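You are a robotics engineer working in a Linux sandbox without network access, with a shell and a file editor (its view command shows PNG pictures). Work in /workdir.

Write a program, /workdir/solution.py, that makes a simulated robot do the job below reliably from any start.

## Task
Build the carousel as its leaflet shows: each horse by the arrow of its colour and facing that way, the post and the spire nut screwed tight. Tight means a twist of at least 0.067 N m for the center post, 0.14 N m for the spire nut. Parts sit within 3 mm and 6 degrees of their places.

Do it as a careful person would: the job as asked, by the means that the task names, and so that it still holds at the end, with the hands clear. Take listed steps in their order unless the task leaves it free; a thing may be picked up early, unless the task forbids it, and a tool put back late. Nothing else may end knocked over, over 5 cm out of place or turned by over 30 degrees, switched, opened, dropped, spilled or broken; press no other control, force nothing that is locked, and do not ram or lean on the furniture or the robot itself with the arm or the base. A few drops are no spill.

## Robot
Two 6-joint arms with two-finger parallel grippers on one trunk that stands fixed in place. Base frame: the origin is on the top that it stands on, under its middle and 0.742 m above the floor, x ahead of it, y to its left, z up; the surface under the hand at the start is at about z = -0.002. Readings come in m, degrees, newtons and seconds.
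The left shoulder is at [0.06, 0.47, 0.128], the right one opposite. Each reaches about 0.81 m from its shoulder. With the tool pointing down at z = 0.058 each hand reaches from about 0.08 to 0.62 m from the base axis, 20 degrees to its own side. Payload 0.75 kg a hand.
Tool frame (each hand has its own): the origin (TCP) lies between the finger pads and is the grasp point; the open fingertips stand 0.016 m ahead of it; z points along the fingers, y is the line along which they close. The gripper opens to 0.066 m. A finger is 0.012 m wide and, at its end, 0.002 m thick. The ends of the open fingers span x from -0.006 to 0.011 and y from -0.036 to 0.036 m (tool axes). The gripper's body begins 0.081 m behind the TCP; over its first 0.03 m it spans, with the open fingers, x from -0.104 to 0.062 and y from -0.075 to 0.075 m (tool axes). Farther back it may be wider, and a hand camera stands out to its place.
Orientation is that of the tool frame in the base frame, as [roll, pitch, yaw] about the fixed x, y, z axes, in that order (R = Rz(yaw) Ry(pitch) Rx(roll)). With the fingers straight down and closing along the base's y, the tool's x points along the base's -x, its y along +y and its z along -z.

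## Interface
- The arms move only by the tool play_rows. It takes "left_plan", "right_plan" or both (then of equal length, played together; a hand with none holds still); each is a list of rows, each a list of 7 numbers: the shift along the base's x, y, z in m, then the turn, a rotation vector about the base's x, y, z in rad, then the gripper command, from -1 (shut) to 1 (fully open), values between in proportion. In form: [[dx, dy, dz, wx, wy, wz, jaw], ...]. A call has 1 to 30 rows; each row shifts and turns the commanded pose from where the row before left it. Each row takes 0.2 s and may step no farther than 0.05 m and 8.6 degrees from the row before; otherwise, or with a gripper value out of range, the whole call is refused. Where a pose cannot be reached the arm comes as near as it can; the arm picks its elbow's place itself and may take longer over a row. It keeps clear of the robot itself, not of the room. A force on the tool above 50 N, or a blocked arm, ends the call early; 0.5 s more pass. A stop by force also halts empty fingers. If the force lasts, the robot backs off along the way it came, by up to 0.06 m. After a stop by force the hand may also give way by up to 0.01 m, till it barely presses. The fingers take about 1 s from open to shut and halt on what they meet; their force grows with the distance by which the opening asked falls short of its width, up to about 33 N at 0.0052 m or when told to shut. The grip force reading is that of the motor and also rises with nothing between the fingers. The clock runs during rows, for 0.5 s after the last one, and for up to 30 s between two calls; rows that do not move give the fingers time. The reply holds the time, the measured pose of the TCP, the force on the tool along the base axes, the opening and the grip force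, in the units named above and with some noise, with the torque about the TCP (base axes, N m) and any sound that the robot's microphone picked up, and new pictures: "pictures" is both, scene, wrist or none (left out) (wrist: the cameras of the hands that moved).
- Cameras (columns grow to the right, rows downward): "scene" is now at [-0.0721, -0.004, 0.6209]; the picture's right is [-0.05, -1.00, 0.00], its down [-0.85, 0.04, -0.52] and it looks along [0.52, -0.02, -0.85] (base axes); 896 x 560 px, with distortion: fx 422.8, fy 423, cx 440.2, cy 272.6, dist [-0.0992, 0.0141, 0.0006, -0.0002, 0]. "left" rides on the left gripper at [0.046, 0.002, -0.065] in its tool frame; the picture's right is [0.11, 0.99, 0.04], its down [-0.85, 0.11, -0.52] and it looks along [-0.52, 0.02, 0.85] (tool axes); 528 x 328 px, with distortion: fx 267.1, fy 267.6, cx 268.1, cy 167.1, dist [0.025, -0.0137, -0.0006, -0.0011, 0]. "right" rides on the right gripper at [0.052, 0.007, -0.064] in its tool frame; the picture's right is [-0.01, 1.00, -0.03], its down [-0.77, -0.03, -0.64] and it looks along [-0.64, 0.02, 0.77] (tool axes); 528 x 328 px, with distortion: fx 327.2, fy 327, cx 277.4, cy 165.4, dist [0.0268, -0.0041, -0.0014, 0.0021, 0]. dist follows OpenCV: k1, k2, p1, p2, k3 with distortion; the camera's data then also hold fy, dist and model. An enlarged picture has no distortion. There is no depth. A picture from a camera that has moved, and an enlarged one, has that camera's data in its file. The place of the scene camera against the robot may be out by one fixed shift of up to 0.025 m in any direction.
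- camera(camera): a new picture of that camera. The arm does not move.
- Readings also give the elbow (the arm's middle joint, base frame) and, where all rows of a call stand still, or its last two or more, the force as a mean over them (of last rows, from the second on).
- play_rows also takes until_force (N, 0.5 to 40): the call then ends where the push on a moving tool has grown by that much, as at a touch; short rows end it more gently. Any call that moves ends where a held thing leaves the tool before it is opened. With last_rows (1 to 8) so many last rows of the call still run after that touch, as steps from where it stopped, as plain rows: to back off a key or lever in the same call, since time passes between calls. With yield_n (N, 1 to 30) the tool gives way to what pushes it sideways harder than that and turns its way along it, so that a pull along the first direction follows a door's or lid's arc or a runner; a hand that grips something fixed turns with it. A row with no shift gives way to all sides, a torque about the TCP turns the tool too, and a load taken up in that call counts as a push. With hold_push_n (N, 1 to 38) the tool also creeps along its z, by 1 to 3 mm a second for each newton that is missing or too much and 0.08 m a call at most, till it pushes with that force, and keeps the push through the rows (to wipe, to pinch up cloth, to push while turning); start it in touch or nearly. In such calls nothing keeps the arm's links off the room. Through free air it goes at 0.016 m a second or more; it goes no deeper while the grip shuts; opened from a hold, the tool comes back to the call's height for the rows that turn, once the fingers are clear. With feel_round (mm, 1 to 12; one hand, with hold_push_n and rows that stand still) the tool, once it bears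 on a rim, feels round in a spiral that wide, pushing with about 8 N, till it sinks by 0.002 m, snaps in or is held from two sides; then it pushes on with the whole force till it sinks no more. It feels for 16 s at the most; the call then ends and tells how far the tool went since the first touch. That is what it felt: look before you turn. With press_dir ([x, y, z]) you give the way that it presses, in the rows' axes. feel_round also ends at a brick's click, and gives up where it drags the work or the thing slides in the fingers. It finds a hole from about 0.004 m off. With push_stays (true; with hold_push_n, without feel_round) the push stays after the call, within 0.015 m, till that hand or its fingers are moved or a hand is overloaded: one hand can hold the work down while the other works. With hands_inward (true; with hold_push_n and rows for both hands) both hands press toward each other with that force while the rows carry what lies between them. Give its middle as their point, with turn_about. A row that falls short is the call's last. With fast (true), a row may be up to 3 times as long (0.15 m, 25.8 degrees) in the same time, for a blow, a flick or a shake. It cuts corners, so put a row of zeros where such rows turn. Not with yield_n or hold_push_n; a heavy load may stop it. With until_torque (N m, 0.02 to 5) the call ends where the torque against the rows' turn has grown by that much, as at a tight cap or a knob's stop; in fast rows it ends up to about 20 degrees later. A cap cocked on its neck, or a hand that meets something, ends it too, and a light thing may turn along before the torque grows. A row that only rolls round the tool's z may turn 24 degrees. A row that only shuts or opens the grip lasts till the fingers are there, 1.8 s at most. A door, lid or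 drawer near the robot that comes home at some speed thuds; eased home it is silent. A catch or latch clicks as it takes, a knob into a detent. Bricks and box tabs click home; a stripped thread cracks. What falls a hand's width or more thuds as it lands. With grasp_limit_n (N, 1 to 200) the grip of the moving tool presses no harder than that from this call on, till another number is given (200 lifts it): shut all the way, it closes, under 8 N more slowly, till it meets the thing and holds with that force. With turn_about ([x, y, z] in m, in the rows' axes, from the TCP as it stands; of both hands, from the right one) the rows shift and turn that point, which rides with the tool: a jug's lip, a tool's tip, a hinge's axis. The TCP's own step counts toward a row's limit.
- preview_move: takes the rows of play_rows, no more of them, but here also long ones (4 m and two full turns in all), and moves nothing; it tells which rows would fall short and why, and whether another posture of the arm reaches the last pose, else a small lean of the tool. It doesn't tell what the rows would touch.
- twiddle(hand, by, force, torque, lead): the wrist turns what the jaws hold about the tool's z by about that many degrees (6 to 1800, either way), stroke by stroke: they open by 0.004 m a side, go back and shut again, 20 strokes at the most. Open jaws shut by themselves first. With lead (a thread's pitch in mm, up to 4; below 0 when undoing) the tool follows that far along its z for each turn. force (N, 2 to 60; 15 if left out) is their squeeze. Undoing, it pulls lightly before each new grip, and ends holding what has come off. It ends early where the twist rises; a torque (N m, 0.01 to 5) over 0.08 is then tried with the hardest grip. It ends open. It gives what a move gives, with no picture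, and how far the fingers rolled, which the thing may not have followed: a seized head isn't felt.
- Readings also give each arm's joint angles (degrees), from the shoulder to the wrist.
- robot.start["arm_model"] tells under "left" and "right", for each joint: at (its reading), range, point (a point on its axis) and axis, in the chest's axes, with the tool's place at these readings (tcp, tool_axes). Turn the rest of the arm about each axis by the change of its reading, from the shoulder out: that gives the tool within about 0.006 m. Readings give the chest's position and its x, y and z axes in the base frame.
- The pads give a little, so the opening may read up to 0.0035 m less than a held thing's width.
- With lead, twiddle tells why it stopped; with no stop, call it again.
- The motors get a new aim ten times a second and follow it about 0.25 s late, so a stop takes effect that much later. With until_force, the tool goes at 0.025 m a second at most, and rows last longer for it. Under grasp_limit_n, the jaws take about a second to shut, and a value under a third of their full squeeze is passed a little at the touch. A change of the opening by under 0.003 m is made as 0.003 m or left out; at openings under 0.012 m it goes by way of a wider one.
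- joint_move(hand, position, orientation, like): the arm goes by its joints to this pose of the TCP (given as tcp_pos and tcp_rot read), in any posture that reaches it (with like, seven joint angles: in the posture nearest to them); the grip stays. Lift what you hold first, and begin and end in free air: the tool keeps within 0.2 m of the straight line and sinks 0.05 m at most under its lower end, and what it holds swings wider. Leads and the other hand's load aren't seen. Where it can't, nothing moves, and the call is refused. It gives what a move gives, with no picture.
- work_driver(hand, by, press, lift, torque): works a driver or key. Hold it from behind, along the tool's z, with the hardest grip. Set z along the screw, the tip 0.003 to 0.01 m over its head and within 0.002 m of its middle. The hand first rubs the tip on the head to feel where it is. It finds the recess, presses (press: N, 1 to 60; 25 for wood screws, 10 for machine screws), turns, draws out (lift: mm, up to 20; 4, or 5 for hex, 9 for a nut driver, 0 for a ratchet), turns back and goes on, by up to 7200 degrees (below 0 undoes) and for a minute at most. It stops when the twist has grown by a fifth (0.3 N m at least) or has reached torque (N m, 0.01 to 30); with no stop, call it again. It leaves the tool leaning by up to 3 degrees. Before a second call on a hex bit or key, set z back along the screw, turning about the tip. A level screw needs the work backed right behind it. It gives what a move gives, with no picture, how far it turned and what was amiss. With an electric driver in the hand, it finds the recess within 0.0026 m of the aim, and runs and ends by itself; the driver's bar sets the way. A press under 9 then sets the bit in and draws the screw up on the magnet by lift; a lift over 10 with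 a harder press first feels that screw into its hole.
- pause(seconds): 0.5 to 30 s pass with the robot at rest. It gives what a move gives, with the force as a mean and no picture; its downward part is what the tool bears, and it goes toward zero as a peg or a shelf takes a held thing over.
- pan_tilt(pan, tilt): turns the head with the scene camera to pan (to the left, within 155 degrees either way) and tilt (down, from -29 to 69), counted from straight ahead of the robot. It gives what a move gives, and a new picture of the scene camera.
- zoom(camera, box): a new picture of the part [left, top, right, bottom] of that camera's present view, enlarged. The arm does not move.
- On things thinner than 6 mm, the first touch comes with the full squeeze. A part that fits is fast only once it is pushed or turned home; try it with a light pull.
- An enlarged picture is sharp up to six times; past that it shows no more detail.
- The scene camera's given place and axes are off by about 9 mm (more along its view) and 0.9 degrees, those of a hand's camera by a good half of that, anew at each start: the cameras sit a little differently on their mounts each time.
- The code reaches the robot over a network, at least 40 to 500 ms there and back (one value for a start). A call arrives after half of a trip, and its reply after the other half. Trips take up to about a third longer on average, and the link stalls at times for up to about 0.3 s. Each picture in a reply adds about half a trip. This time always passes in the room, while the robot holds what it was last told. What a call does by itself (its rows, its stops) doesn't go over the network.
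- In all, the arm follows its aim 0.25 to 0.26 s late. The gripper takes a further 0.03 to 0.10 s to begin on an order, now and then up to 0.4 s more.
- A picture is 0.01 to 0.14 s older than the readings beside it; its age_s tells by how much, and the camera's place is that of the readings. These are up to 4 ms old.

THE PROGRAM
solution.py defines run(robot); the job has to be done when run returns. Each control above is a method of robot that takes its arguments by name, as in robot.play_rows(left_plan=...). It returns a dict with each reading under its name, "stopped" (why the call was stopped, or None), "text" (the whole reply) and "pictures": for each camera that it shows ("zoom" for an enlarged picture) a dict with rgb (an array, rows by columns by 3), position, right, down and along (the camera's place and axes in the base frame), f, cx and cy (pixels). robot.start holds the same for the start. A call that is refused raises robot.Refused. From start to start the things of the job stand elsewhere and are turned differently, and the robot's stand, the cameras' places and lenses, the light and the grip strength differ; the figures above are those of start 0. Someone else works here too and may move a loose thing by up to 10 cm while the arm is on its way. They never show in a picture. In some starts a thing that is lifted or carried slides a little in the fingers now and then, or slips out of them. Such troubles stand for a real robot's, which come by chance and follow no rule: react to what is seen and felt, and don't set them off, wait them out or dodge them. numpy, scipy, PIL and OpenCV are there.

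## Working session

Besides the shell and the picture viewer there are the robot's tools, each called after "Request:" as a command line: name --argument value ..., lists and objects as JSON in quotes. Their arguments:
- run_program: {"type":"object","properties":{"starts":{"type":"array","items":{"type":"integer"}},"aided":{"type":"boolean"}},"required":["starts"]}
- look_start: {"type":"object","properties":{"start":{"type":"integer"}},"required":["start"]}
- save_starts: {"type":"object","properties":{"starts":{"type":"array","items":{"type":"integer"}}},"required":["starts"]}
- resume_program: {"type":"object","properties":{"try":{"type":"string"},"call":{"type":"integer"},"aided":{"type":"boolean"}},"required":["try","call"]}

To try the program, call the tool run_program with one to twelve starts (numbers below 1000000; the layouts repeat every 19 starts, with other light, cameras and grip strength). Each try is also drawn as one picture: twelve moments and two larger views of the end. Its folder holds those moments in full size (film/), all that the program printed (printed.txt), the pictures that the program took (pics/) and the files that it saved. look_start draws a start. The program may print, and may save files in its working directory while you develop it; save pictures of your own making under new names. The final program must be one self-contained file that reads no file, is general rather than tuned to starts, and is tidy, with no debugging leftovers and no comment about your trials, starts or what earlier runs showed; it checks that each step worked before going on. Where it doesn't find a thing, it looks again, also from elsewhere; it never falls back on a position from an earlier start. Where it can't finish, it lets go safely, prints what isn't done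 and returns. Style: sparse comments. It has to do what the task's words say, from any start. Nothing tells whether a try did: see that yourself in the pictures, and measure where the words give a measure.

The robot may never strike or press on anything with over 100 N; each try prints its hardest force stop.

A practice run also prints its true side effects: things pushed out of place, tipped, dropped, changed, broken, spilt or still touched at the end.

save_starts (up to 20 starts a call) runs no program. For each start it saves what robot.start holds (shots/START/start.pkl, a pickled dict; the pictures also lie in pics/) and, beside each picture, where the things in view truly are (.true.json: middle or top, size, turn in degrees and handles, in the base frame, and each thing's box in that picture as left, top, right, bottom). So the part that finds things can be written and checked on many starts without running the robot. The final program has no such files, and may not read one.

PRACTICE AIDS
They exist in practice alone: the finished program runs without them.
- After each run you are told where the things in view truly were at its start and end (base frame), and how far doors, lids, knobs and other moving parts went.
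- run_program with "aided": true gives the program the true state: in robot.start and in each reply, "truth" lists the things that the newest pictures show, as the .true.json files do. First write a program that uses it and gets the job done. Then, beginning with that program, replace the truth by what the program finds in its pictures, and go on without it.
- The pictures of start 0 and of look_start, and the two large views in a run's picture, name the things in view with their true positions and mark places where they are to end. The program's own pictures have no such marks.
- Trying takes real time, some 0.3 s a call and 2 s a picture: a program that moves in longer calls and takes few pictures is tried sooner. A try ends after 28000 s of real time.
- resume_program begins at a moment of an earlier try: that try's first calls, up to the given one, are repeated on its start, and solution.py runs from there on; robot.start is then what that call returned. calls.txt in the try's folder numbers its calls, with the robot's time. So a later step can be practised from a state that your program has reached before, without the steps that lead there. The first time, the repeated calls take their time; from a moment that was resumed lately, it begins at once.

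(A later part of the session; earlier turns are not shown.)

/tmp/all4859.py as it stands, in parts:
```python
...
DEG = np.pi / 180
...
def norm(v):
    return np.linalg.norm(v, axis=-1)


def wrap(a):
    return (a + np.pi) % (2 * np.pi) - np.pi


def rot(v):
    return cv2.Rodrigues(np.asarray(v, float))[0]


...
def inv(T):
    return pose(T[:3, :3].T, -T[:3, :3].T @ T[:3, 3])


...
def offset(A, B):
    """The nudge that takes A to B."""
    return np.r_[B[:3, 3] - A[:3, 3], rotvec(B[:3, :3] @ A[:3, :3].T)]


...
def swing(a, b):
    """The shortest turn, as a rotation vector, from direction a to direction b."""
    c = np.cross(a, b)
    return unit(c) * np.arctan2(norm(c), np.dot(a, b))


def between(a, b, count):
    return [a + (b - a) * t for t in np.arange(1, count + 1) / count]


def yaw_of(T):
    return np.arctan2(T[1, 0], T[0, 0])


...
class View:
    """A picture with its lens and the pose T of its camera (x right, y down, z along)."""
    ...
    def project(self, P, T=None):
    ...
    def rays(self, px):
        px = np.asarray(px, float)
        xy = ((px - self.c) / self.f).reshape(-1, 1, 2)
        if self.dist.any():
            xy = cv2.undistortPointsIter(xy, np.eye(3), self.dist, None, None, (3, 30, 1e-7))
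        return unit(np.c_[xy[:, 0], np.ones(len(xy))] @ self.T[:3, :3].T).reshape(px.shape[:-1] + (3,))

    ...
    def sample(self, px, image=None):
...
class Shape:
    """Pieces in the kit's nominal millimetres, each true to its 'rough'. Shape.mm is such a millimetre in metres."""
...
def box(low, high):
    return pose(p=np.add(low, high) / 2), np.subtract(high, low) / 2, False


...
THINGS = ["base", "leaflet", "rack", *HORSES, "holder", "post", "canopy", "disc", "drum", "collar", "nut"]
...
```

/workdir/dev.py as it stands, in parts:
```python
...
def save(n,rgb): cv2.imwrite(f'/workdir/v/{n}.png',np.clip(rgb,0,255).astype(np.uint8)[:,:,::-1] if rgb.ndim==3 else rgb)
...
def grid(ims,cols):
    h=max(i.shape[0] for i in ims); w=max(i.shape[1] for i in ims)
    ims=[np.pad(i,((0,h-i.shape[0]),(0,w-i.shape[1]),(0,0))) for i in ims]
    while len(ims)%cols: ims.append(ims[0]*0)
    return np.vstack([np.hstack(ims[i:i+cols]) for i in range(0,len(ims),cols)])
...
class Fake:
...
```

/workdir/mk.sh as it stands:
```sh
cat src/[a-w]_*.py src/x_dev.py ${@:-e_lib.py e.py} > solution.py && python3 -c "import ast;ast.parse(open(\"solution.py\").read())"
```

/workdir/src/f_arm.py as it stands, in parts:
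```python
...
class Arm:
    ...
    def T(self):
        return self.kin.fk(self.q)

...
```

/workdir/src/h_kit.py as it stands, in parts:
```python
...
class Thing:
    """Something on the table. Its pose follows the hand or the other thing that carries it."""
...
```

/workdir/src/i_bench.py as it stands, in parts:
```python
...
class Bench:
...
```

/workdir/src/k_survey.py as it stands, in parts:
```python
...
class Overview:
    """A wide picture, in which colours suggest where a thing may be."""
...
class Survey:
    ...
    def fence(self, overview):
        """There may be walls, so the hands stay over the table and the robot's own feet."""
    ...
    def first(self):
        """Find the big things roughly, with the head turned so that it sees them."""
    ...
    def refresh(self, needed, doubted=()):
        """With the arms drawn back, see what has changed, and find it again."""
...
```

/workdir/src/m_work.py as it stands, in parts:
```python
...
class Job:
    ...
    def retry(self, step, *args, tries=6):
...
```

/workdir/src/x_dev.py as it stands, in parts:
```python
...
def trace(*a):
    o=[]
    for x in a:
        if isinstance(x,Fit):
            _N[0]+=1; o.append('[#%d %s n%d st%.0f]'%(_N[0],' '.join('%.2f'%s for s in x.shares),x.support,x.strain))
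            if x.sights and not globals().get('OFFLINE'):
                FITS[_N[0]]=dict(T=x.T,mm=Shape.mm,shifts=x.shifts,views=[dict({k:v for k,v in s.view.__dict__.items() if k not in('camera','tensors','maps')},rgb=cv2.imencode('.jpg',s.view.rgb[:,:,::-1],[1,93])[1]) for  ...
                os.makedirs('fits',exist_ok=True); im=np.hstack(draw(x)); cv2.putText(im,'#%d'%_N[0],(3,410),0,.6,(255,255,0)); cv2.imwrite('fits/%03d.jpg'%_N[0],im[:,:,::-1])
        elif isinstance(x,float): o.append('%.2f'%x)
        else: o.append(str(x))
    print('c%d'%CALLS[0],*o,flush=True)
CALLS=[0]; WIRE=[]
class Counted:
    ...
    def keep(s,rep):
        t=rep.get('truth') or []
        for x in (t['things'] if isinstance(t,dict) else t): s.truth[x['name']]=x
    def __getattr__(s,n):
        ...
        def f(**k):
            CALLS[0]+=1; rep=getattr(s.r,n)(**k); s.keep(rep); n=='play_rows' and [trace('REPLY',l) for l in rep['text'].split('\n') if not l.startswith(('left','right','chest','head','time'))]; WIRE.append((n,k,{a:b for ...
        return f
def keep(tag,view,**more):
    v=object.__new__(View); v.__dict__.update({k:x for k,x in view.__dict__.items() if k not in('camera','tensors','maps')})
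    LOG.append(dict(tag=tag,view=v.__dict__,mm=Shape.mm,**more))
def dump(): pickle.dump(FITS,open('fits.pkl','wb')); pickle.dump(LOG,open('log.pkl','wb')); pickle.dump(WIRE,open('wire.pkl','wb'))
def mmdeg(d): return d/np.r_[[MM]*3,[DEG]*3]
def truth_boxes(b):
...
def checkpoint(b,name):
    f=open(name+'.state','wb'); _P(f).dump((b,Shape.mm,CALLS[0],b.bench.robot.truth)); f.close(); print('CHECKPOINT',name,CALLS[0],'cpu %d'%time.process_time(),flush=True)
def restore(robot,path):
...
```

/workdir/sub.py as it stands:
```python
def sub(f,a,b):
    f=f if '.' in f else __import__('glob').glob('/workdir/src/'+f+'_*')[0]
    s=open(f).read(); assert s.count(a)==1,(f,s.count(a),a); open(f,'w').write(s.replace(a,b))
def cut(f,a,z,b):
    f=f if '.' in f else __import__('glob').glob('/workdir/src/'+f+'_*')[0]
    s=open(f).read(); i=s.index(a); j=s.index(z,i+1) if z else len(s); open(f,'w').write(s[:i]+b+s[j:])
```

```bash
cd /workdir && python3 - <<'E'
from sub import *
sub('x',"    print('c%d'%CALLS[0],*o,flush=True)","    print('c%d'%CALLS[0],*o,flush=True,file=sys.stdout if globals().get('OFFLINE') else open('trace.txt','a'))")
sub('x',"print('CHECKPOINT',name,CALLS[0],'cpu %d'%time.process_time(),flush=True)","trace('CHECKPOINT',name,'t %d'%WIRE_T[0],'cpu %d'%time.process_time())")
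sub('x',"CALLS=[0]; WIRE=[]","CALLS=[0]; WIRE=[]; WIRE_T=[0]")
sub('x',"s.keep(rep); n==","s.keep(rep); WIRE_T[0]=rep.get('time_s',WIRE_T[0]); n==")
s=open('src/x_dev.py').read()
s+='''
def true_poses(b):
    class B: pass
    f=B(); f.robot=b.robot; f.things={n:Thing(n) for n in THINGS}; mm=Shape.mm
    truth_boxes(f); tm=Shape.mm; Shape.mm=mm
    return f,tm
def compare(b):
    f,tm=true_poses(b); D=f.things['base'].T@inv(b.things['base'].T); o=[]
    for n in THINGS:
        a,t=b.things[n],f.things[n]
        if not a.found: o.append(n+' LOST')
        elif t.found:
            A=a.T if n=='base' else D@a.T; d=mmdeg(offset(t.T,A)); k=a.kind
            ang=norm(swing(t.T[:3,2],A[:3,2]))/DEG if k.is_round else wrap((yaw_of(A)-yaw_of(t.T))/k.symmetry)*k.symmetry/DEG
            o.append('%s %.0f,%.0f,%.0f/%.0f'%(n.split()[0],*d[:3],ang))
        else: o.append(n+' notruth')
    trace('COMPARE scale %.3f'%(Shape.mm/tm),'; '.join(o))
def guarded(f):
    import traceback
    try: f()
    except Exception: trace('ERROR',traceback.format_exc()[-900:]); print(traceback.format_exc()[-300:])
    finally: dump()
'''
open('src/x_dev.py','w').write(s)
E
cat > pl.sh <<'E'
sed -E 's/ +/ /g; s/\[ /[/g; s/ \]/]/g' runs/$(printf %03d $1)_start$2/trace.txt
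E
cat > e.py <<'E'
def run(robot):
    j=Job(Counted(robot))
    def f():
        j.retry(j.prepare,tries=2); checkpoint(j,'cal')
        j.survey.refresh([t for t in j.bench.things.values() if t.name!='leaflet']); compare(j.bench); checkpoint(j,'seen')
    guarded(f)
E
sh mk.sh; cat > t.py <<'E'
from dev import *
class F2(Fake):
    def __init__(s,n): Fake.__init__(s,n); s.v=View(s.start['pictures']['scene'])
    def camera(s,camera): return {'pictures':{camera:s.start['pictures'][camera]}}
    def zoom(s,camera,box):
        v=s.v; k=v.size[0]/(box[2]-box[0]); ray=v.rays(np.array([(box[0]+box[2])/2,(box[1]+box[3])/2])); R=rot(swing(v.T[:3,2],ray))@v.T[:3,:3]
        p=dict(rgb=v.rgb,f=v.f[0]*k,cx=448,cy=280,right=R[:,0],down=R[:,1],along=R[:,2],position=v.eye); w=View(p)
        px=np.stack(np.meshgrid(np.arange(896.),np.arange(560.)),-1); p['rgb']=v.sample(v.project(v.eye+w.rays(px))).astype(np.uint8); return {'pictures':{'zoom':p}}
    def pan_tilt(s,**k): raise SystemExit
b=Bench(F2(int(sys.argv[1]))); s=Survey(b); t=time.time()
try: s.first()
finally: compare(b); print(time.time()-t)
E
python3 t.py 11
```

```text
c0   suggest base 0.62 [ 285.26 -112.25   49.56]
c0   match base [#1 0.31 n109 st1] [ 268.72 -115.55  113.87] yaw 45
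c0   suggest base 0.44 [ 235.91 -261.29   49.56]
c0   match base [#2 0.09 n27 st0] [ 229.8  -235.67  101.7 ] yaw 16
c0   suggest base 0.44 [333.52 -47.43  49.56]
c0   match base [#3 0.07 n26 st0] [327.72 -56.14  96.64] yaw -11
c0   suggest base 0.42 [ 71.94 248.59  49.56]
c0   match base [#4 0.00 n0 st0] [ 64.9  257.23  55.  ] yaw 45
c0 COMPARE scale 0.952 base LOST; leaflet LOST; rack LOST; green horse LOST; pink horse LOST; black horse LOST; yellow horse LOST; blue horse LOST; white horse LOST; holder LOST; post LOST; canopy LOST; disc LOST; drum LOST; collar LOST; nut LOST
4.993060827255249
```

Request:
run_program --starts '[11,14]' --aided true

```text
start 11: the program ran to its end; ended at 349 s after 175 calls; force stops 0; side effects: none; picture: runs/030_start11/film.png
truly, at the start (base frame, m): carousel base middle [0.28, -0.094, 0.029], turned -79.0 degrees; white carousel horse middle [0.124, 0.061, 0.052], turned 12.0 degrees; blue carousel horse middle [0.095, 0.204, 0.052], turned 12.0 degrees; yellow carousel horse middle [0.114, 0.109, 0.052], turned 12.0 degrees; black carousel horse middle [0.105, 0.156, 0.052], turned 12.0 degrees; pink carousel horse middle [0.075, 0.299, 0.052], turned 12.0 degrees; green carousel horse middle [0.085, 0.251, 0.052], turned 12.0 degrees; mirror drum middle [0.446, -0.178, 0.047], turned 52.0 degrees; ceiling disc middle [0.302, -0.522, 0.01], turned 113.0 degrees; striped canopy middle [0.236, -0.27, 0.015], turned 66.0 degrees; canopy collar middle [0.48, -0.305, -0.002], turned 140.0 degrees; center post middle [0.404, 0.0, 0.09], turned -179.0 degrees; spire nut middle [0.388, -0.297, 0.003], turned 81.0 degrees; post holder middle [0.404, 0.0, 0.008], turned -66.0 degrees; carousel leaflet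 middle [0.576, 0.06, 0.131], turned -76.0 degrees; horse holder middle [0.098, 0.18, 0.002], turned -78.0 degrees
truly, at the end (base frame, m): carousel base middle [0.28, -0.094, 0.029], turned -79.0 degrees; white carousel horse middle [0.124, 0.061, 0.052], turned 12.0 degrees; blue carousel horse middle [0.095, 0.204, 0.052], turned 12.0 degrees; yellow carousel horse middle [0.114, 0.109, 0.052], turned 12.0 degrees; black carousel horse middle [0.105, 0.156, 0.052], turned 12.0 degrees; pink carousel horse middle [0.075, 0.299, 0.052], turned 12.0 degrees; green carousel horse middle [0.085, 0.251, 0.052], turned 12.0 degrees; mirror drum middle [0.446, -0.178, 0.047], turned 52.0 degrees; ceiling disc middle [0.302, -0.522, 0.01], turned 113.0 degrees; striped canopy middle [0.236, -0.27, 0.015], turned 66.0 degrees; canopy collar middle [0.48, -0.305, -0.002], turned 140.0 degrees; center post middle [0.418, 0.005, 0.09], turned 178.0 degrees; spire nut middle [0.388, -0.297, 0.003], turned 81.0 degrees
s.values() if t.name!='leaflet']); compare(j.bench); checkpoint(j,'seen')
    ~~~~~~~~~~~~~~~~^^^^^^^^^^^^^^^^^^^^^^^^^^^^^^^^^^^^^^^^^^^^^^^^^^^^^^^^^^^
  File "solution.py", line 1569, in refresh
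    raise Mishap(f"the {thing.name} isn't to be found")
<run_path>.Mishap: the drum isn't to be found

start 14: the program ran to its end; ended at 205 s after 84 calls; force stops 0; side effects: none; picture: runs/030_start14/film.png
truly, at the start (base frame, m): carousel base middle [0.174, -0.08, 0.028], turned 77.0 degrees; white carousel horse middle [0.237, -0.252, 0.049], turned 175.0 degrees; blue carousel horse middle [0.229, -0.341, 0.049], turned 175.0 degrees; yellow carousel horse middle [0.233, -0.296, 0.049], turned 177.0 degrees; black carousel horse middle [0.222, -0.43, 0.049], turned 175.0 degrees; pink carousel horse middle [0.218, -0.475, 0.049], turned 175.0 degrees; green carousel horse middle [0.225, -0.386, 0.049], turned 173.0 degrees; mirror drum middle [0.093, -0.223, 0.044], turned -112.0 degrees; ceiling disc middle [0.236, 0.145, 0.01], turned 78.0 degrees; striped canopy middle [0.403, 0.333, 0.015], turned 33.0 degrees; canopy collar middle [0.102, 0.212, -0.001], turned -102.0 degrees; center post middle [0.005, -0.136, 0.084], turned 48.0 degrees; spire nut middle [0.076, 0.066, 0.004], turned 6.0 degrees; horse holder middle [0.229, -0.364, 0.002], turned 85.0 degrees; post holder middle [0.005, -0.136, 0.008], turned 68.0 degrees
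truly, at the end (base frame, m): carousel base middle [0.174, -0.08, 0.028], turned 77.0 degrees; white carousel horse middle [0.237, -0.252, 0.049], turned 175.0 degrees; blue carousel horse middle [0.229, -0.341, 0.049], turned 175.0 degrees; yellow carousel horse middle [0.233, -0.296, 0.049], turned 177.0 degrees; black carousel horse middle [0.222, -0.43, 0.049], turned 175.0 degrees; pink carousel horse middle [0.218, -0.475, 0.049], turned 175.0 degrees; green carousel horse middle [0.225, -0.386, 0.049], turned 173.0 degrees; mirror drum middle [0.093, -0.223, 0.044], turned -112.0 degrees; ceiling disc middle [0.236, 0.145, 0.01], turned 78.0 degrees; striped canopy middle [0.403, 0.333, 0.015], turned 33.0 degrees; canopy collar middle [0.102, 0.212, -0.001], turned -102.0 degrees; center post middle [0.005, -0.136, 0.084], turned 48.0 degrees; spire nut middle [0.076, 0.066, 0.004], turned 6.0 degrees; horse holder middle [0.229, -0.364, 0.002], turned 85.0 degrees
```

```bash
cd /workdir && sh pl.sh 30 11 | cut -c1-150 | head -150
```

```text
c3 suggest base 0.62 [277.43 -127.11 49.56]
c4 match base [#1 0.95 n334 st0] [271.34 -103.26 76.56] yaw -19
c4 arrow [0.32 -1.44 0.22] yellow
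c4 arrow [0.13 -0.08 -0.93] black
c4 arrow [0.59 -0.01 0.54] pink
c4 arrow [-0.68 -0.77 -0.2] green
c4 arrow [0.16 -0.2 0.8] white
c4 arrow [-0.43 0.37 -0.06] blue
c4 suggest leaflet 0.62 [-116.29 -523.68 139.98]
c4 suggest rack 0.54 [109.68 153.96 5.73]
c5 match rack [#2 0.84 n206 st0] [114.09 163.79 -7.84] yaw 102
c5 suggest holder 0.59 [402.79 -14.8 12.46]
c6 match holder [#3 0.89 n200 st0] [417.79 -12.18 -10.54] yaw 24
c6 suggest canopy 0.49 [317.28 -566.76 6.61]
c7 match canopy [#4 0.18 n36 st0] [316.67 -537.59 5.33] yaw 0
c7 suggest canopy 0.47 [352.69 -507.07 6.61]
c8 match canopy [#5 0.19 n38 st1] [308.75 -512.24 2.29] yaw 0
c8 suggest canopy 0.46 [511.84 140.71 6.61]
c9 match canopy [#6 0.26 n53 st0] [518.51 150.55 8.15] yaw -0
c9 suggest canopy 0.45 [240.19 -309.52 6.61]
c10 match canopy [#7 0.14 n27 st0] [255.87 -297.02 7.85] yaw 0
c10 suggest disc 0.72 [307.98 -518.19 4.32]
c11 match disc [#8 0.90 n237 st0] [314.09 -522.27 -3.7] yaw 0
c11 suggest drum 0.54 [541.21 -188.49 17.28]
c12 match drum [#9 0.12 n34 st0] [496.89 -146.81 3.03] yaw 146
c12 suggest drum 0.54 [478.69 233.23 17.28]
c13 match drum [#10 0.20 n59 st0] [440.69 212.17 15.47] yaw -157
c13 suggest drum 0.53 [457.45 213.43 17.28]
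c14 match drum [#11 0.19 n56 st0] [435.15 209.6 18.76] yaw -133
c14 suggest drum 0.51 [521.09 10.76 17.28]
c15 match drum [#12 0.33 n77 st0] [525.33 -25.1 18.09] yaw 81
c17 suggest base 0.64 [288.38 -106.09 51.45]
c18 match base [#13 0.96 n336 st0] [283.29 -101.71 55.57] yaw 41
c18 arrow [0.13 -0.07 -0.93] black
c18 arrow [0.59 -0.01 0.52] pink
c18 arrow [-0.67 -0.76 -0.21] green
c18 arrow [0.16 -0.2 0.78] white
c18 arrow [-0.4 0.36 -0.06] blue
c18 arrow [0.32 -1.42 0.21] yellow
c18 suggest leaflet 0.59 [545.1 31.25 139.63]
c18 suggest rack 0.55 [116.79 137.96 5.7]
c19 match rack [#14 0.84 n204 st0] [113.5 167.52 -7.52] yaw 102
c19 suggest holder 0.58 [400.73 -8.03 12.42]
c20 match holder [#15 0.90 n202 st0] [416.91 -8.16 -10.9] yaw 24
c20 suggest canopy 0.50 [314.56 -561.53 6.59]
c21 match canopy [#16 0.05 n9 st0] [300.22 -554.91 -2.55] yaw -0
c21 suggest canopy 0.49 [348.63 -504.39 6.59]
c22 match canopy [#17 0.20 n40 st0] [319.04 -515.72 7.56] yaw 1
c22 suggest canopy 0.44 [235.84 -299.92 6.59]
c23 match canopy [#18 0.11 n23 st0] [244.11 -296.99 6.69] yaw 0
c23 suggest canopy 0.42 [288.34 -496.65 6.59]
c24 match canopy [#19 0.44 n89 st21] [316.79 -522.57 -23.62] yaw -14
c24 suggest disc 0.71 [303.5 -515.02 4.3]
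c25 match disc [#20 0.89 n234 st0] [313.01 -516.83 -4.06] yaw 0
c25 suggest drum 0.50 [-104.52 -109.24 17.23]
c26 match drum [#21 0.22 n46 st0] [-112.11 -79.36 11.83] yaw -80
c26 suggest drum 0.50 [558.77 -689.08 17.23]
c27 match drum [#22 0.14 n40 st0] [500.05 -686.12 21.3] yaw 41
c27 suggest drum 0.49 [656.51 -661.47 17.23]
c28 match drum [#23 0.14 n42 st0] [587.26 -663.01 20.92] yaw 39
c28 suggest drum 0.49 [618.06 -674.33 17.23]
c29 match drum [#24 0.14 n41 st0] [558.88 -669.58 21.76] yaw 39
c31 suggest base 0.65 [262.01 -93.97 51.32]
c32 match base [#25 0.96 n337 st0] [282.32 -95.13 57.06] yaw 41
c32 arrow [0.13 -0.07 -0.97] black
c32 arrow [0.6 0.01 0.5] pink
c32 arrow [-0.67 -0.76 -0.24] green
c32 arrow [0.16 -0.2 0.76] white
c32 arrow [-0.41 0.36 -0.08] blue
c32 arrow [0.32 -1.43 0.18] yellow
c32 suggest leaflet 0.60 [540.98 68.69 139.65]
c32 suggest rack 0.56 [117.68 141. 5.71]
c33 match rack [#26 0.86 n209 st0] [113.37 173.57 -7.38] yaw 102
c33 suggest holder 0.55 [393.65 3.14 12.42]
c34 match holder [#27 0.90 n202 st0] [416.93 -2.21 -11.15] yaw 24
c34 suggest canopy 0.49 [341.34 -490.89 6.59]
c35 match canopy [#28 0.12 n24 st1] [327.9 -489.51 -9.57] yaw 0
c35 suggest canopy 0.45 [240.79 -300.3 6.59]
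c36 match canopy [#29 0.14 n28 st0] [231.69 -283.4 1.98] yaw -0
c36 suggest canopy 0.44 [260.15 -224.7 6.59]
c37 match canopy [#30 0.12 n21 st0] [240.41 -218.35 -9.8] yaw -0
c37 suggest canopy 0.41 [280.29 -508.76 6.59]
c38 match canopy [#31 0.10 n19 st0] [283.67 -510.53 -4.7] yaw -0
c38 suggest disc 0.72 [305.69 -508.52 4.3]
c39 match disc [#32 0.89 n214 st0] [313.02 -510.56 -3.7] yaw -0
c39 suggest drum 0.48 [518.94 -200.01 17.23]
c40 match drum [#33 0.34 n85 st0] [446.35 -171.88 14.3] yaw 162
c40 suggest drum 0.48 [-196.5 248.11 17.23]
c41 match drum [#34 0.27 n47 st0] [-209.94 290.35 19.75] yaw 104
c41 suggest drum 0.47 [555.26 -200.01 17.23]
c42 match drum [#35 0.16 n20 st0] [620.41 -183.48 26.26] yaw -179
c42 suggest drum 0.46 [-207.62 269.89 17.23]
c43 match drum [#36 0.22 n50 st0] [-218.69 320.72 11.75] yaw -88
c45 suggest base 0.64 [257.79 -107.25 51.33]
c46 match base [#37 0.95 n335 st0] [280.9 -107.6 57.72] yaw 41
c46 arrow [0.13 -0.07 -0.92] black
c46 arrow [0.6 -0. 0.55] pink
c46 arrow [-0.68 -0.76 -0.19] green
c46 arrow [0.16 -0.2 0.81] white
c46 arrow [-0.45 0.38 -0.06] blue
c46 arrow [0.32 -1.4 0.25] yellow
c46 suggest leaflet 0.60 [543.09 53.69 139.83]
c46 suggest rack 0.56 [427.11 -6.5 5.72]
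c47 match rack [#38 0.35 n34 st0] [439.03 -4.59 -0.57] yaw 24
c47 suggest rack 0.55 [113.72 127.99 5.72]
c48 match rack [#39 0.85 n207 st0] [112.26 161.89 -7.79] yaw 102
c48 suggest holder 0.61 [399.83 -14.75 12.44]
c49 match holder [#40 0.89 n199 st0] [416.07 -13.75 -10.77] yaw 24
c49 suggest canopy 0.51 [305.49 -574.44 6.6]
c50 match canopy [#41 0.05 n9 st0] [309.59 -562.52 -3.21] yaw -0
c50 suggest canopy 0.49 [346.18 -506.42 6.6]
c51 match canopy [#42 0.42 n84 st9] [316.56 -528.45 -23.54] yaw -14
c51 suggest canopy 0.44 [271.82 -268.29 6.6]
c52 match canopy [#43 0.85 n173 st0] [247.6 -277.9 -3.99] yaw -0
c52 suggest disc 0.72 [307.86 -518.76 4.31]
c53 match disc [#44 0.89 n233 st0] [312.16 -523.6 -3.87] yaw 0
c53 suggest drum 0.50 [-99.51 -129.05 17.26]
c54 match drum [#45 0.27 n77 st0] [-109.03 -97.95 48.85] yaw -76
c54 suggest drum 0.50 [601.99 -688.3 17.26]
c55 match drum [#46 0.15 n44 st0] [621.13 -657.71 23.9] yaw -15
c55 suggest drum 0.50 [669.59 -668.14 17.26]
c56 match drum [#47 0.15 n45 st1] [620.62 -658.65 23.33] yaw 45
c56 suggest drum 0.49 [510.51 -711.68 17.26]
c57 match drum [#48 0.15 n43 st0] [448.01 -708.09 21.13] yaw 38
c59 cal left [#49 0.94 n289 st0] 44.59 [-12.19 2.35 3.85 -15.55 -29.88 -18.75]
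c62 cal left [#50 0.94 n331 st0] 21.87 [-2.69 9.69 5.49 -6.86 2.32 -11.02]
c66 cal left [#51 0.93 n322 st0] 7.07 [-0.73 -3.16 0.12 -7.25 -3.32 7.2]
c68 cal left [#52 0.93 n326 st0] 2.98 [-0.5 -0.27 -1.11 -3.21 0.36 1.67]
c71 cal left [#53 0.93 n313 st0] 1.94 [0.33 -0.87 0.99 4.18 3.17 -1.86]
c73 cal left [#54 0.94 n330 st0] 1.74 [-0.57 -0.23 0.16 -0.06 3.09 -1.07]
c75 cal left [#55 0.93 n328 st0] 1.41 [-0.38 -0.47 0.64 -0.17 2.16 -0.41]
c78 cal left [#56 0.94 n332 st0] 1.52 [0.24 -0.05 0.35 0.21 3.78 -0.44]
c80 cal left [#57 0.95 n334 st0] 1.52 [0.44 -0.72 0.78 -2.3 3.84 -0.13]
c84 cal right [#58 0.89 n309 st0] 30.51 [4.34 16.15 16.44 91.95 1.79 -23.44]
c87 cal right [#59 0.88 n296 st0] 13.94 [-1.53 -1.86 1.71 -11.88 -14.57 23.86]
c90 cal right [#60 0.89 n314 st0] 3.83 [1.06 2.37 3.03 -0.42 -3.73 1.03]
c93 cal right [#61 0.89 n312 st0] 2.51 [2.36 -0.4 3.55 2.13 2.69 -6.82]
c95 cal right [#62 0.86 n303 st0] 1.68 [-0.21 0.87 1.4 -5.03 0.44 3.18]
c97 cal right [#63 0.91 n321 st0] 1.62 [-0.22 -0.29 -0.01 -0.39 -1.13 1.49]
c99 cal right [#64 0.87 n306 st0] 1.44 [-0.14 -0.45 -0.68 -1.84 -2.28 -0.37]
c101 cal right [#65 0.86 n302 st0] 1.40 [-1.29 -0.4 -0.87 -0.41 1.67 2.94]
c104 cal right [#66 0.89 n300 st0] 1.39 [0.33 -0.35 -0.15 1.21 1.64 -0.52]
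c107 scene [#67 0.95 n335 st1] [25.3 -11.87 -9.22 -0.01 -0.03 0.55] 1.06
c107 CHECKPOINT cal t 211 cpu 43
c108 suggest leaflet 0.60 [-167.62 -504.72 136.78]
c108 suggest rack 0.56 [95.08 154.67 -0.73]
c109 match rack [#68 0.84 n205 st0] [94.12 180.24 -13.44] yaw 101
c110 match green horse [#69 0.56 n118 st0] [117.1 59.71 6.29] yaw -169
c110 match green horse [#70 0.65 n146 st0] [118.03 59.86 7.04] yaw 11
c111 match green horse [#71 0.51 n120 st0] [108.75 108.13 5.48] yaw -168
```

View /workdir/runs/030_start11/film.png

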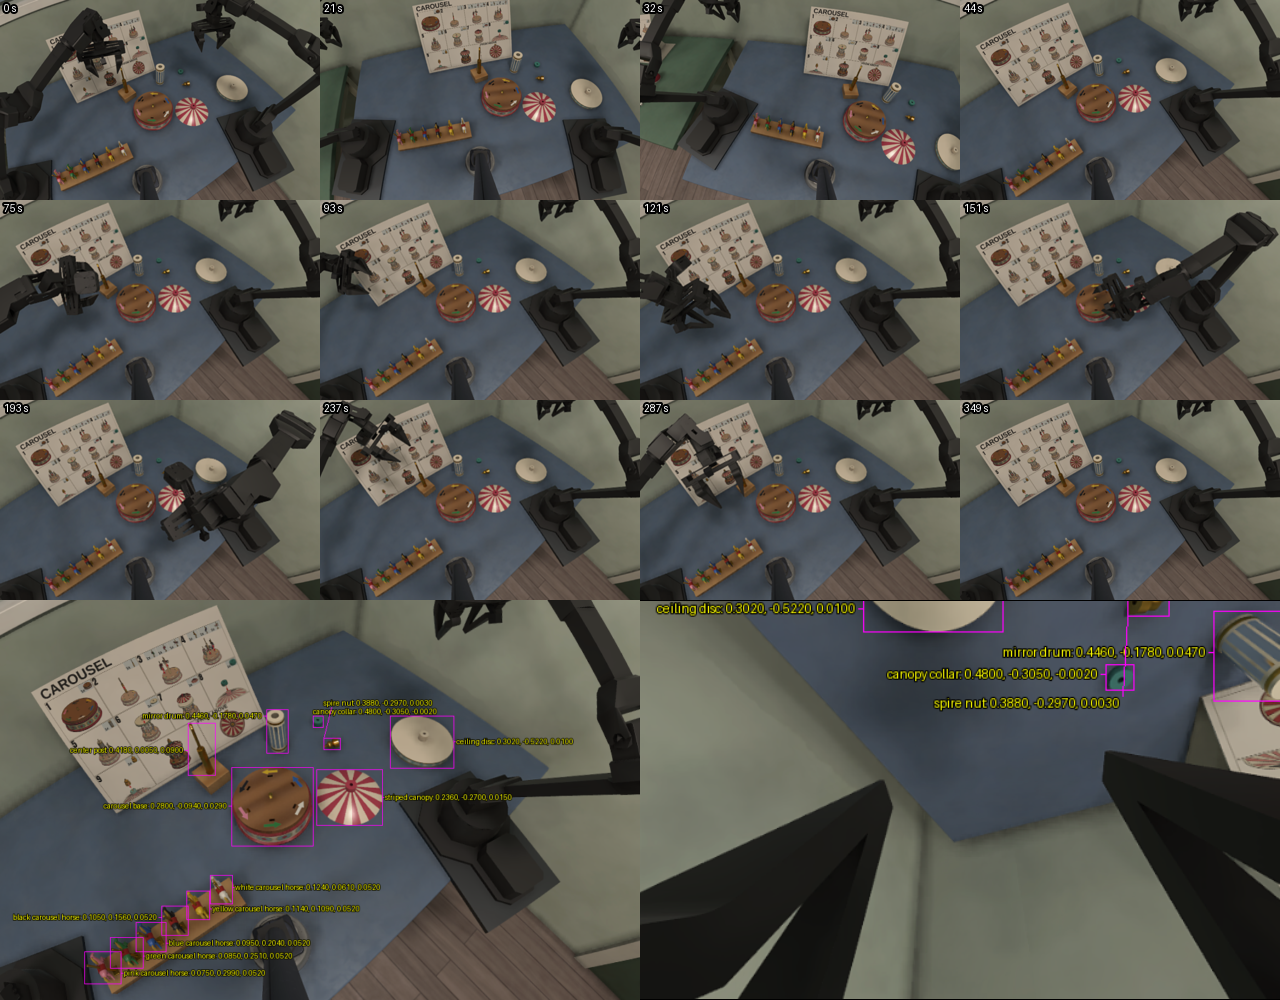

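```bash
cd /workdir && sh pl.sh 30 11 | grep -v "suggest\|arrow\|match\|cal " | cut -c1-200 | head -20; sh pl.sh 30 14 | grep -v "suggest\|arrow\|match\|cal " | cut -c1-500;  sh pl.sh 30 14 | awk '/CHECKPOINT cal/{p=1} p' | cut -c1-90; ls runs/030_start14/pics | head -5
```

```text
c107 scene [#67 0.95 n335 st1] [25.3 -11.87 -9.22 -0.01 -0.03 0.55] 1.06
c115 seated green horse [-0.25 -0.74 -0.35] 0.58
c115 seated pink horse [0.61 -0.07 0.2] 0.58
c115 seated black horse [0.33 -0.28 -0.39] 0.62
c115 seated yellow horse [0.37 -1.11 0.03] 0.64
c115 seated blue horse [-0.09 0.2 -0.12] 0.63
c115 seated white horse [0.29 -0.57 0.07] 0.65
c117 seated post [0.34 -1.11 -0.66] 0.82
c175 ERROR Traceback (most recent call last):
 File "solution.py", line 2064, in guarded
 try: f()
 ~^^
 File "solution.py", line 2071, in f
 j.survey.refresh([t for t in j.bench.things.values() if t.name!='leaflet']); compare(j.bench); checkpoint(j,'seen')
 ~~~~~~~~~~~~~~~~^^^^^^^^^^^^^^^^^^^^^^^^^^^^^^^^^^^^^^^^^^^^^^^^^^^^^^^^^^^
 File "solution.py", line 1569, in refresh
 raise Mishap(f"the {thing.name} isn't to be found")
<run_path>.Mishap: the drum isn't to be found

c66 scene [#33 0.95 n333 st0] [-2.1 15.55 9.03 -0. -0.01 -0.55] 0.98
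c74 seated green horse [-0.54 -0.73 -0.61] 0.71
c74 seated pink horse [0.65 0.06 -0.01] 0.64
c74 seated black horse [0.17 -0.12 -1.21] 0.69
c74 seated yellow horse [0.34 -1.4 -0.2] 0.76
c74 seated blue horse [-0.34 0.35 -0.49] 0.72
c74 seated white horse [0.13 -0.18 0.4] 0.74
c76 seated post [0.35 -0.54 0.1] 0.78
c84 COMPARE scale 1.003 base 4,6,-2/1; leaflet 11,0,2/-1; rack -1,-2,-2/-0; green -0,-2,-2/-0; pink -1,-3,-2/0; black -1,-3,-2/-0; yellow 0,-2,-2/-1; blue -0,-2,-2/0; white 0,-1,-2/0; holder 1,0,-6/-1; post 1,1,-4/0; canopy 4,-2,-2/0; disc 2,-2,-0/0; drum 0,-0,-1/0; collar 3,-0,-1/0; nut 3,1,-3/0
c84 CHECKPOINT seen t 183 cpu 26
c66 CHECKPOINT cal t 183 cpu 13
c67 suggest leaflet 0.57 [-143.94 -46.22 126.39]
c67 suggest rack 0.57 [238.25 -368.56 -0.41]
c68 match rack [#34 0.85 n223 st1] [238.18 -358.24 -14.1] yaw 86
c69 match green horse [#35 0.64 n198 st0] [229.92 -470.95 1.96] yaw 177
c69 match green horse [#36 0.45 n132 st0] [230.42 -471.7 0.79] yaw -3
c70 match green horse [#37 0.69 n207 st0] [232.89 -425.57 3.23] yaw 176
c70 match green horse [#38 0.50 n147 st0] [233.63 -426.5 1.78] yaw -4
c71 match green horse [#39 0.71 n214 st0] [236.12 -380.74 3.82] yaw 174
c71 match green horse [#40 0.51 n151 st0] [236.85 -381.51 2.39] yaw -7
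c72 match green horse [#41 0.72 n214 st0] [239.48 -335.73 4.45] yaw 176
c72 match green horse [#42 0.53 n165 st0] [239.74 -335.99 3.84] yaw -6
c73 match green horse [#43 0.76 n218 st0] [242.78 -290.81 5.1] yaw 178
c73 match green horse [#44 0.54 n156 st0] [243.22 -291.16 4.07] yaw -4
c74 match green horse [#45 0.74 n204 st0] [245.99 -245.86 5.78] yaw 176
c74 match green horse [#46 0.54 n158 st0] [246.38 -246.16 5.06] yaw -4
c74 seated green horse [-0.54 -0.73 -0.61] 0.71
c74 seated pink horse [0.65 0.06 -0.01] 0.64
c74 seated black horse [0.17 -0.12 -1.21] 0.69
c74 seated yellow horse [0.34 -1.4 -0.2] 0.76
c74 seated blue horse [-0.34 0.35 -0.49] 0.72
c74 seated white horse [0.13 -0.18 0.4] 0.74
c74 suggest holder 0.61 [6.36 -137.45 5.95]
c75 match holder [#47 0.90 n202 st1] [11.89 -132.76 -17.05] yaw 68
c76 match post [#48 0.78 n136 st0] [11.28 -132.38 -9.77] yaw 72
c76 seated post [0.35 -0.54 0.1] 0.78
c76 suggest canopy 0.49 [277.79 168.58 0.43]
c77 match canopy [#49 0.08 n16 st0] [258.89 162.13 -9.59] yaw -0
c77 suggest canopy 0.46 [227.47 122.62 0.43]
c78 match canopy [#50 0.24 n48 st1] [234.36 148.31 -9.48] yaw -0
c78 suggest canopy 0.45 [223.61 193.23 0.43]
c79 match canopy [#51 0.08 n16 st0] [229.83 172.05 -10.16] yaw 1
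c79 suggest canopy 0.41 [426.13 371.83 0.43]
c80 match canopy [#52 0.79 n159 st15] [403.54 341.4 -3.51] yaw -8
c80 suggest disc 0.73 [232.34 153.98 -1.74]
c81 match disc [#53 0.82 n213 st0] [238.39 150.89 -5.79] yaw 3
c81 suggest drum 0.39 [112.66 -232.18 39.65]
c82 match drum [#54 0.77 n219 st2] [100.06 -218.71 -12.31] yaw 7
c82 suggest collar 0.67 [105.28 220.38 -3.72]
c83 match collar [#55 0.77 n86 st1] [103.24 216.43 -7.42] yaw -1
c83 suggest nut 0.47 [72.93 73.07 1.09]
c84 match nut [#56 0.84 n197 st0] [62.6 69.31 -0.05] yaw -173
c84 COMPARE scale 1.003 base 4,6,-2/1; leaflet 11,0,2/-1; rack -1,-2,-2/-0; green -0,-2,-2
c84 CHECKPOINT seen t 183 cpu 26
000_left.json
000_left.png
000_right.json
000_right.png
000_scene.json
```

```bash
cd /workdir && cat > t.py <<'E'
from dev import *
class F2(Fake):
    def camera(s,camera): return {'pictures':{camera:s.start['pictures'][camera]}}
ims=[]
for n in map(int,sys.argv[1:]):
    b=Bench(F2(n)); s=Survey(b); o=Overview(b,b.scene); s.fence(o); t=o.tints
    im=o.view.rgb.copy(); px=o.view.project(np.c_[b.outline,np.zeros(len(b.outline))]); 
    P=np.vstack([between(a,c,20) for a,c in zip(b.outline,np.roll(b.outline,-1,0))]); cv2.polylines(im,[o.view.project(np.c_[P,0*P[:,0]]).astype(np.int32)],True,(0,255,0))
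    busy=cv2.GaussianBlur(np.abs(t[...,2]-cv2.GaussianBlur(t[...,2],(0,0),2)),(0,0),2)
    f=np.dstack([norm(t[...,:2])/.2,busy/.08,0*busy])
    ims+=[cv2.resize(x,(560,350),interpolation=cv2.INTER_AREA) for x in (im,np.clip(f*255,0,255).astype(np.uint8))]
save('a',grid(ims,4)[:, :])
im=cv2.imread('v/a.png'); cv2.imwrite('v/a.png',cv2.resize(im,None,fx=.8,fy=.8,interpolation=cv2.INTER_AREA))
E
python3 t.py 11 3 25 27 35 17
```

```text
(no output)
```

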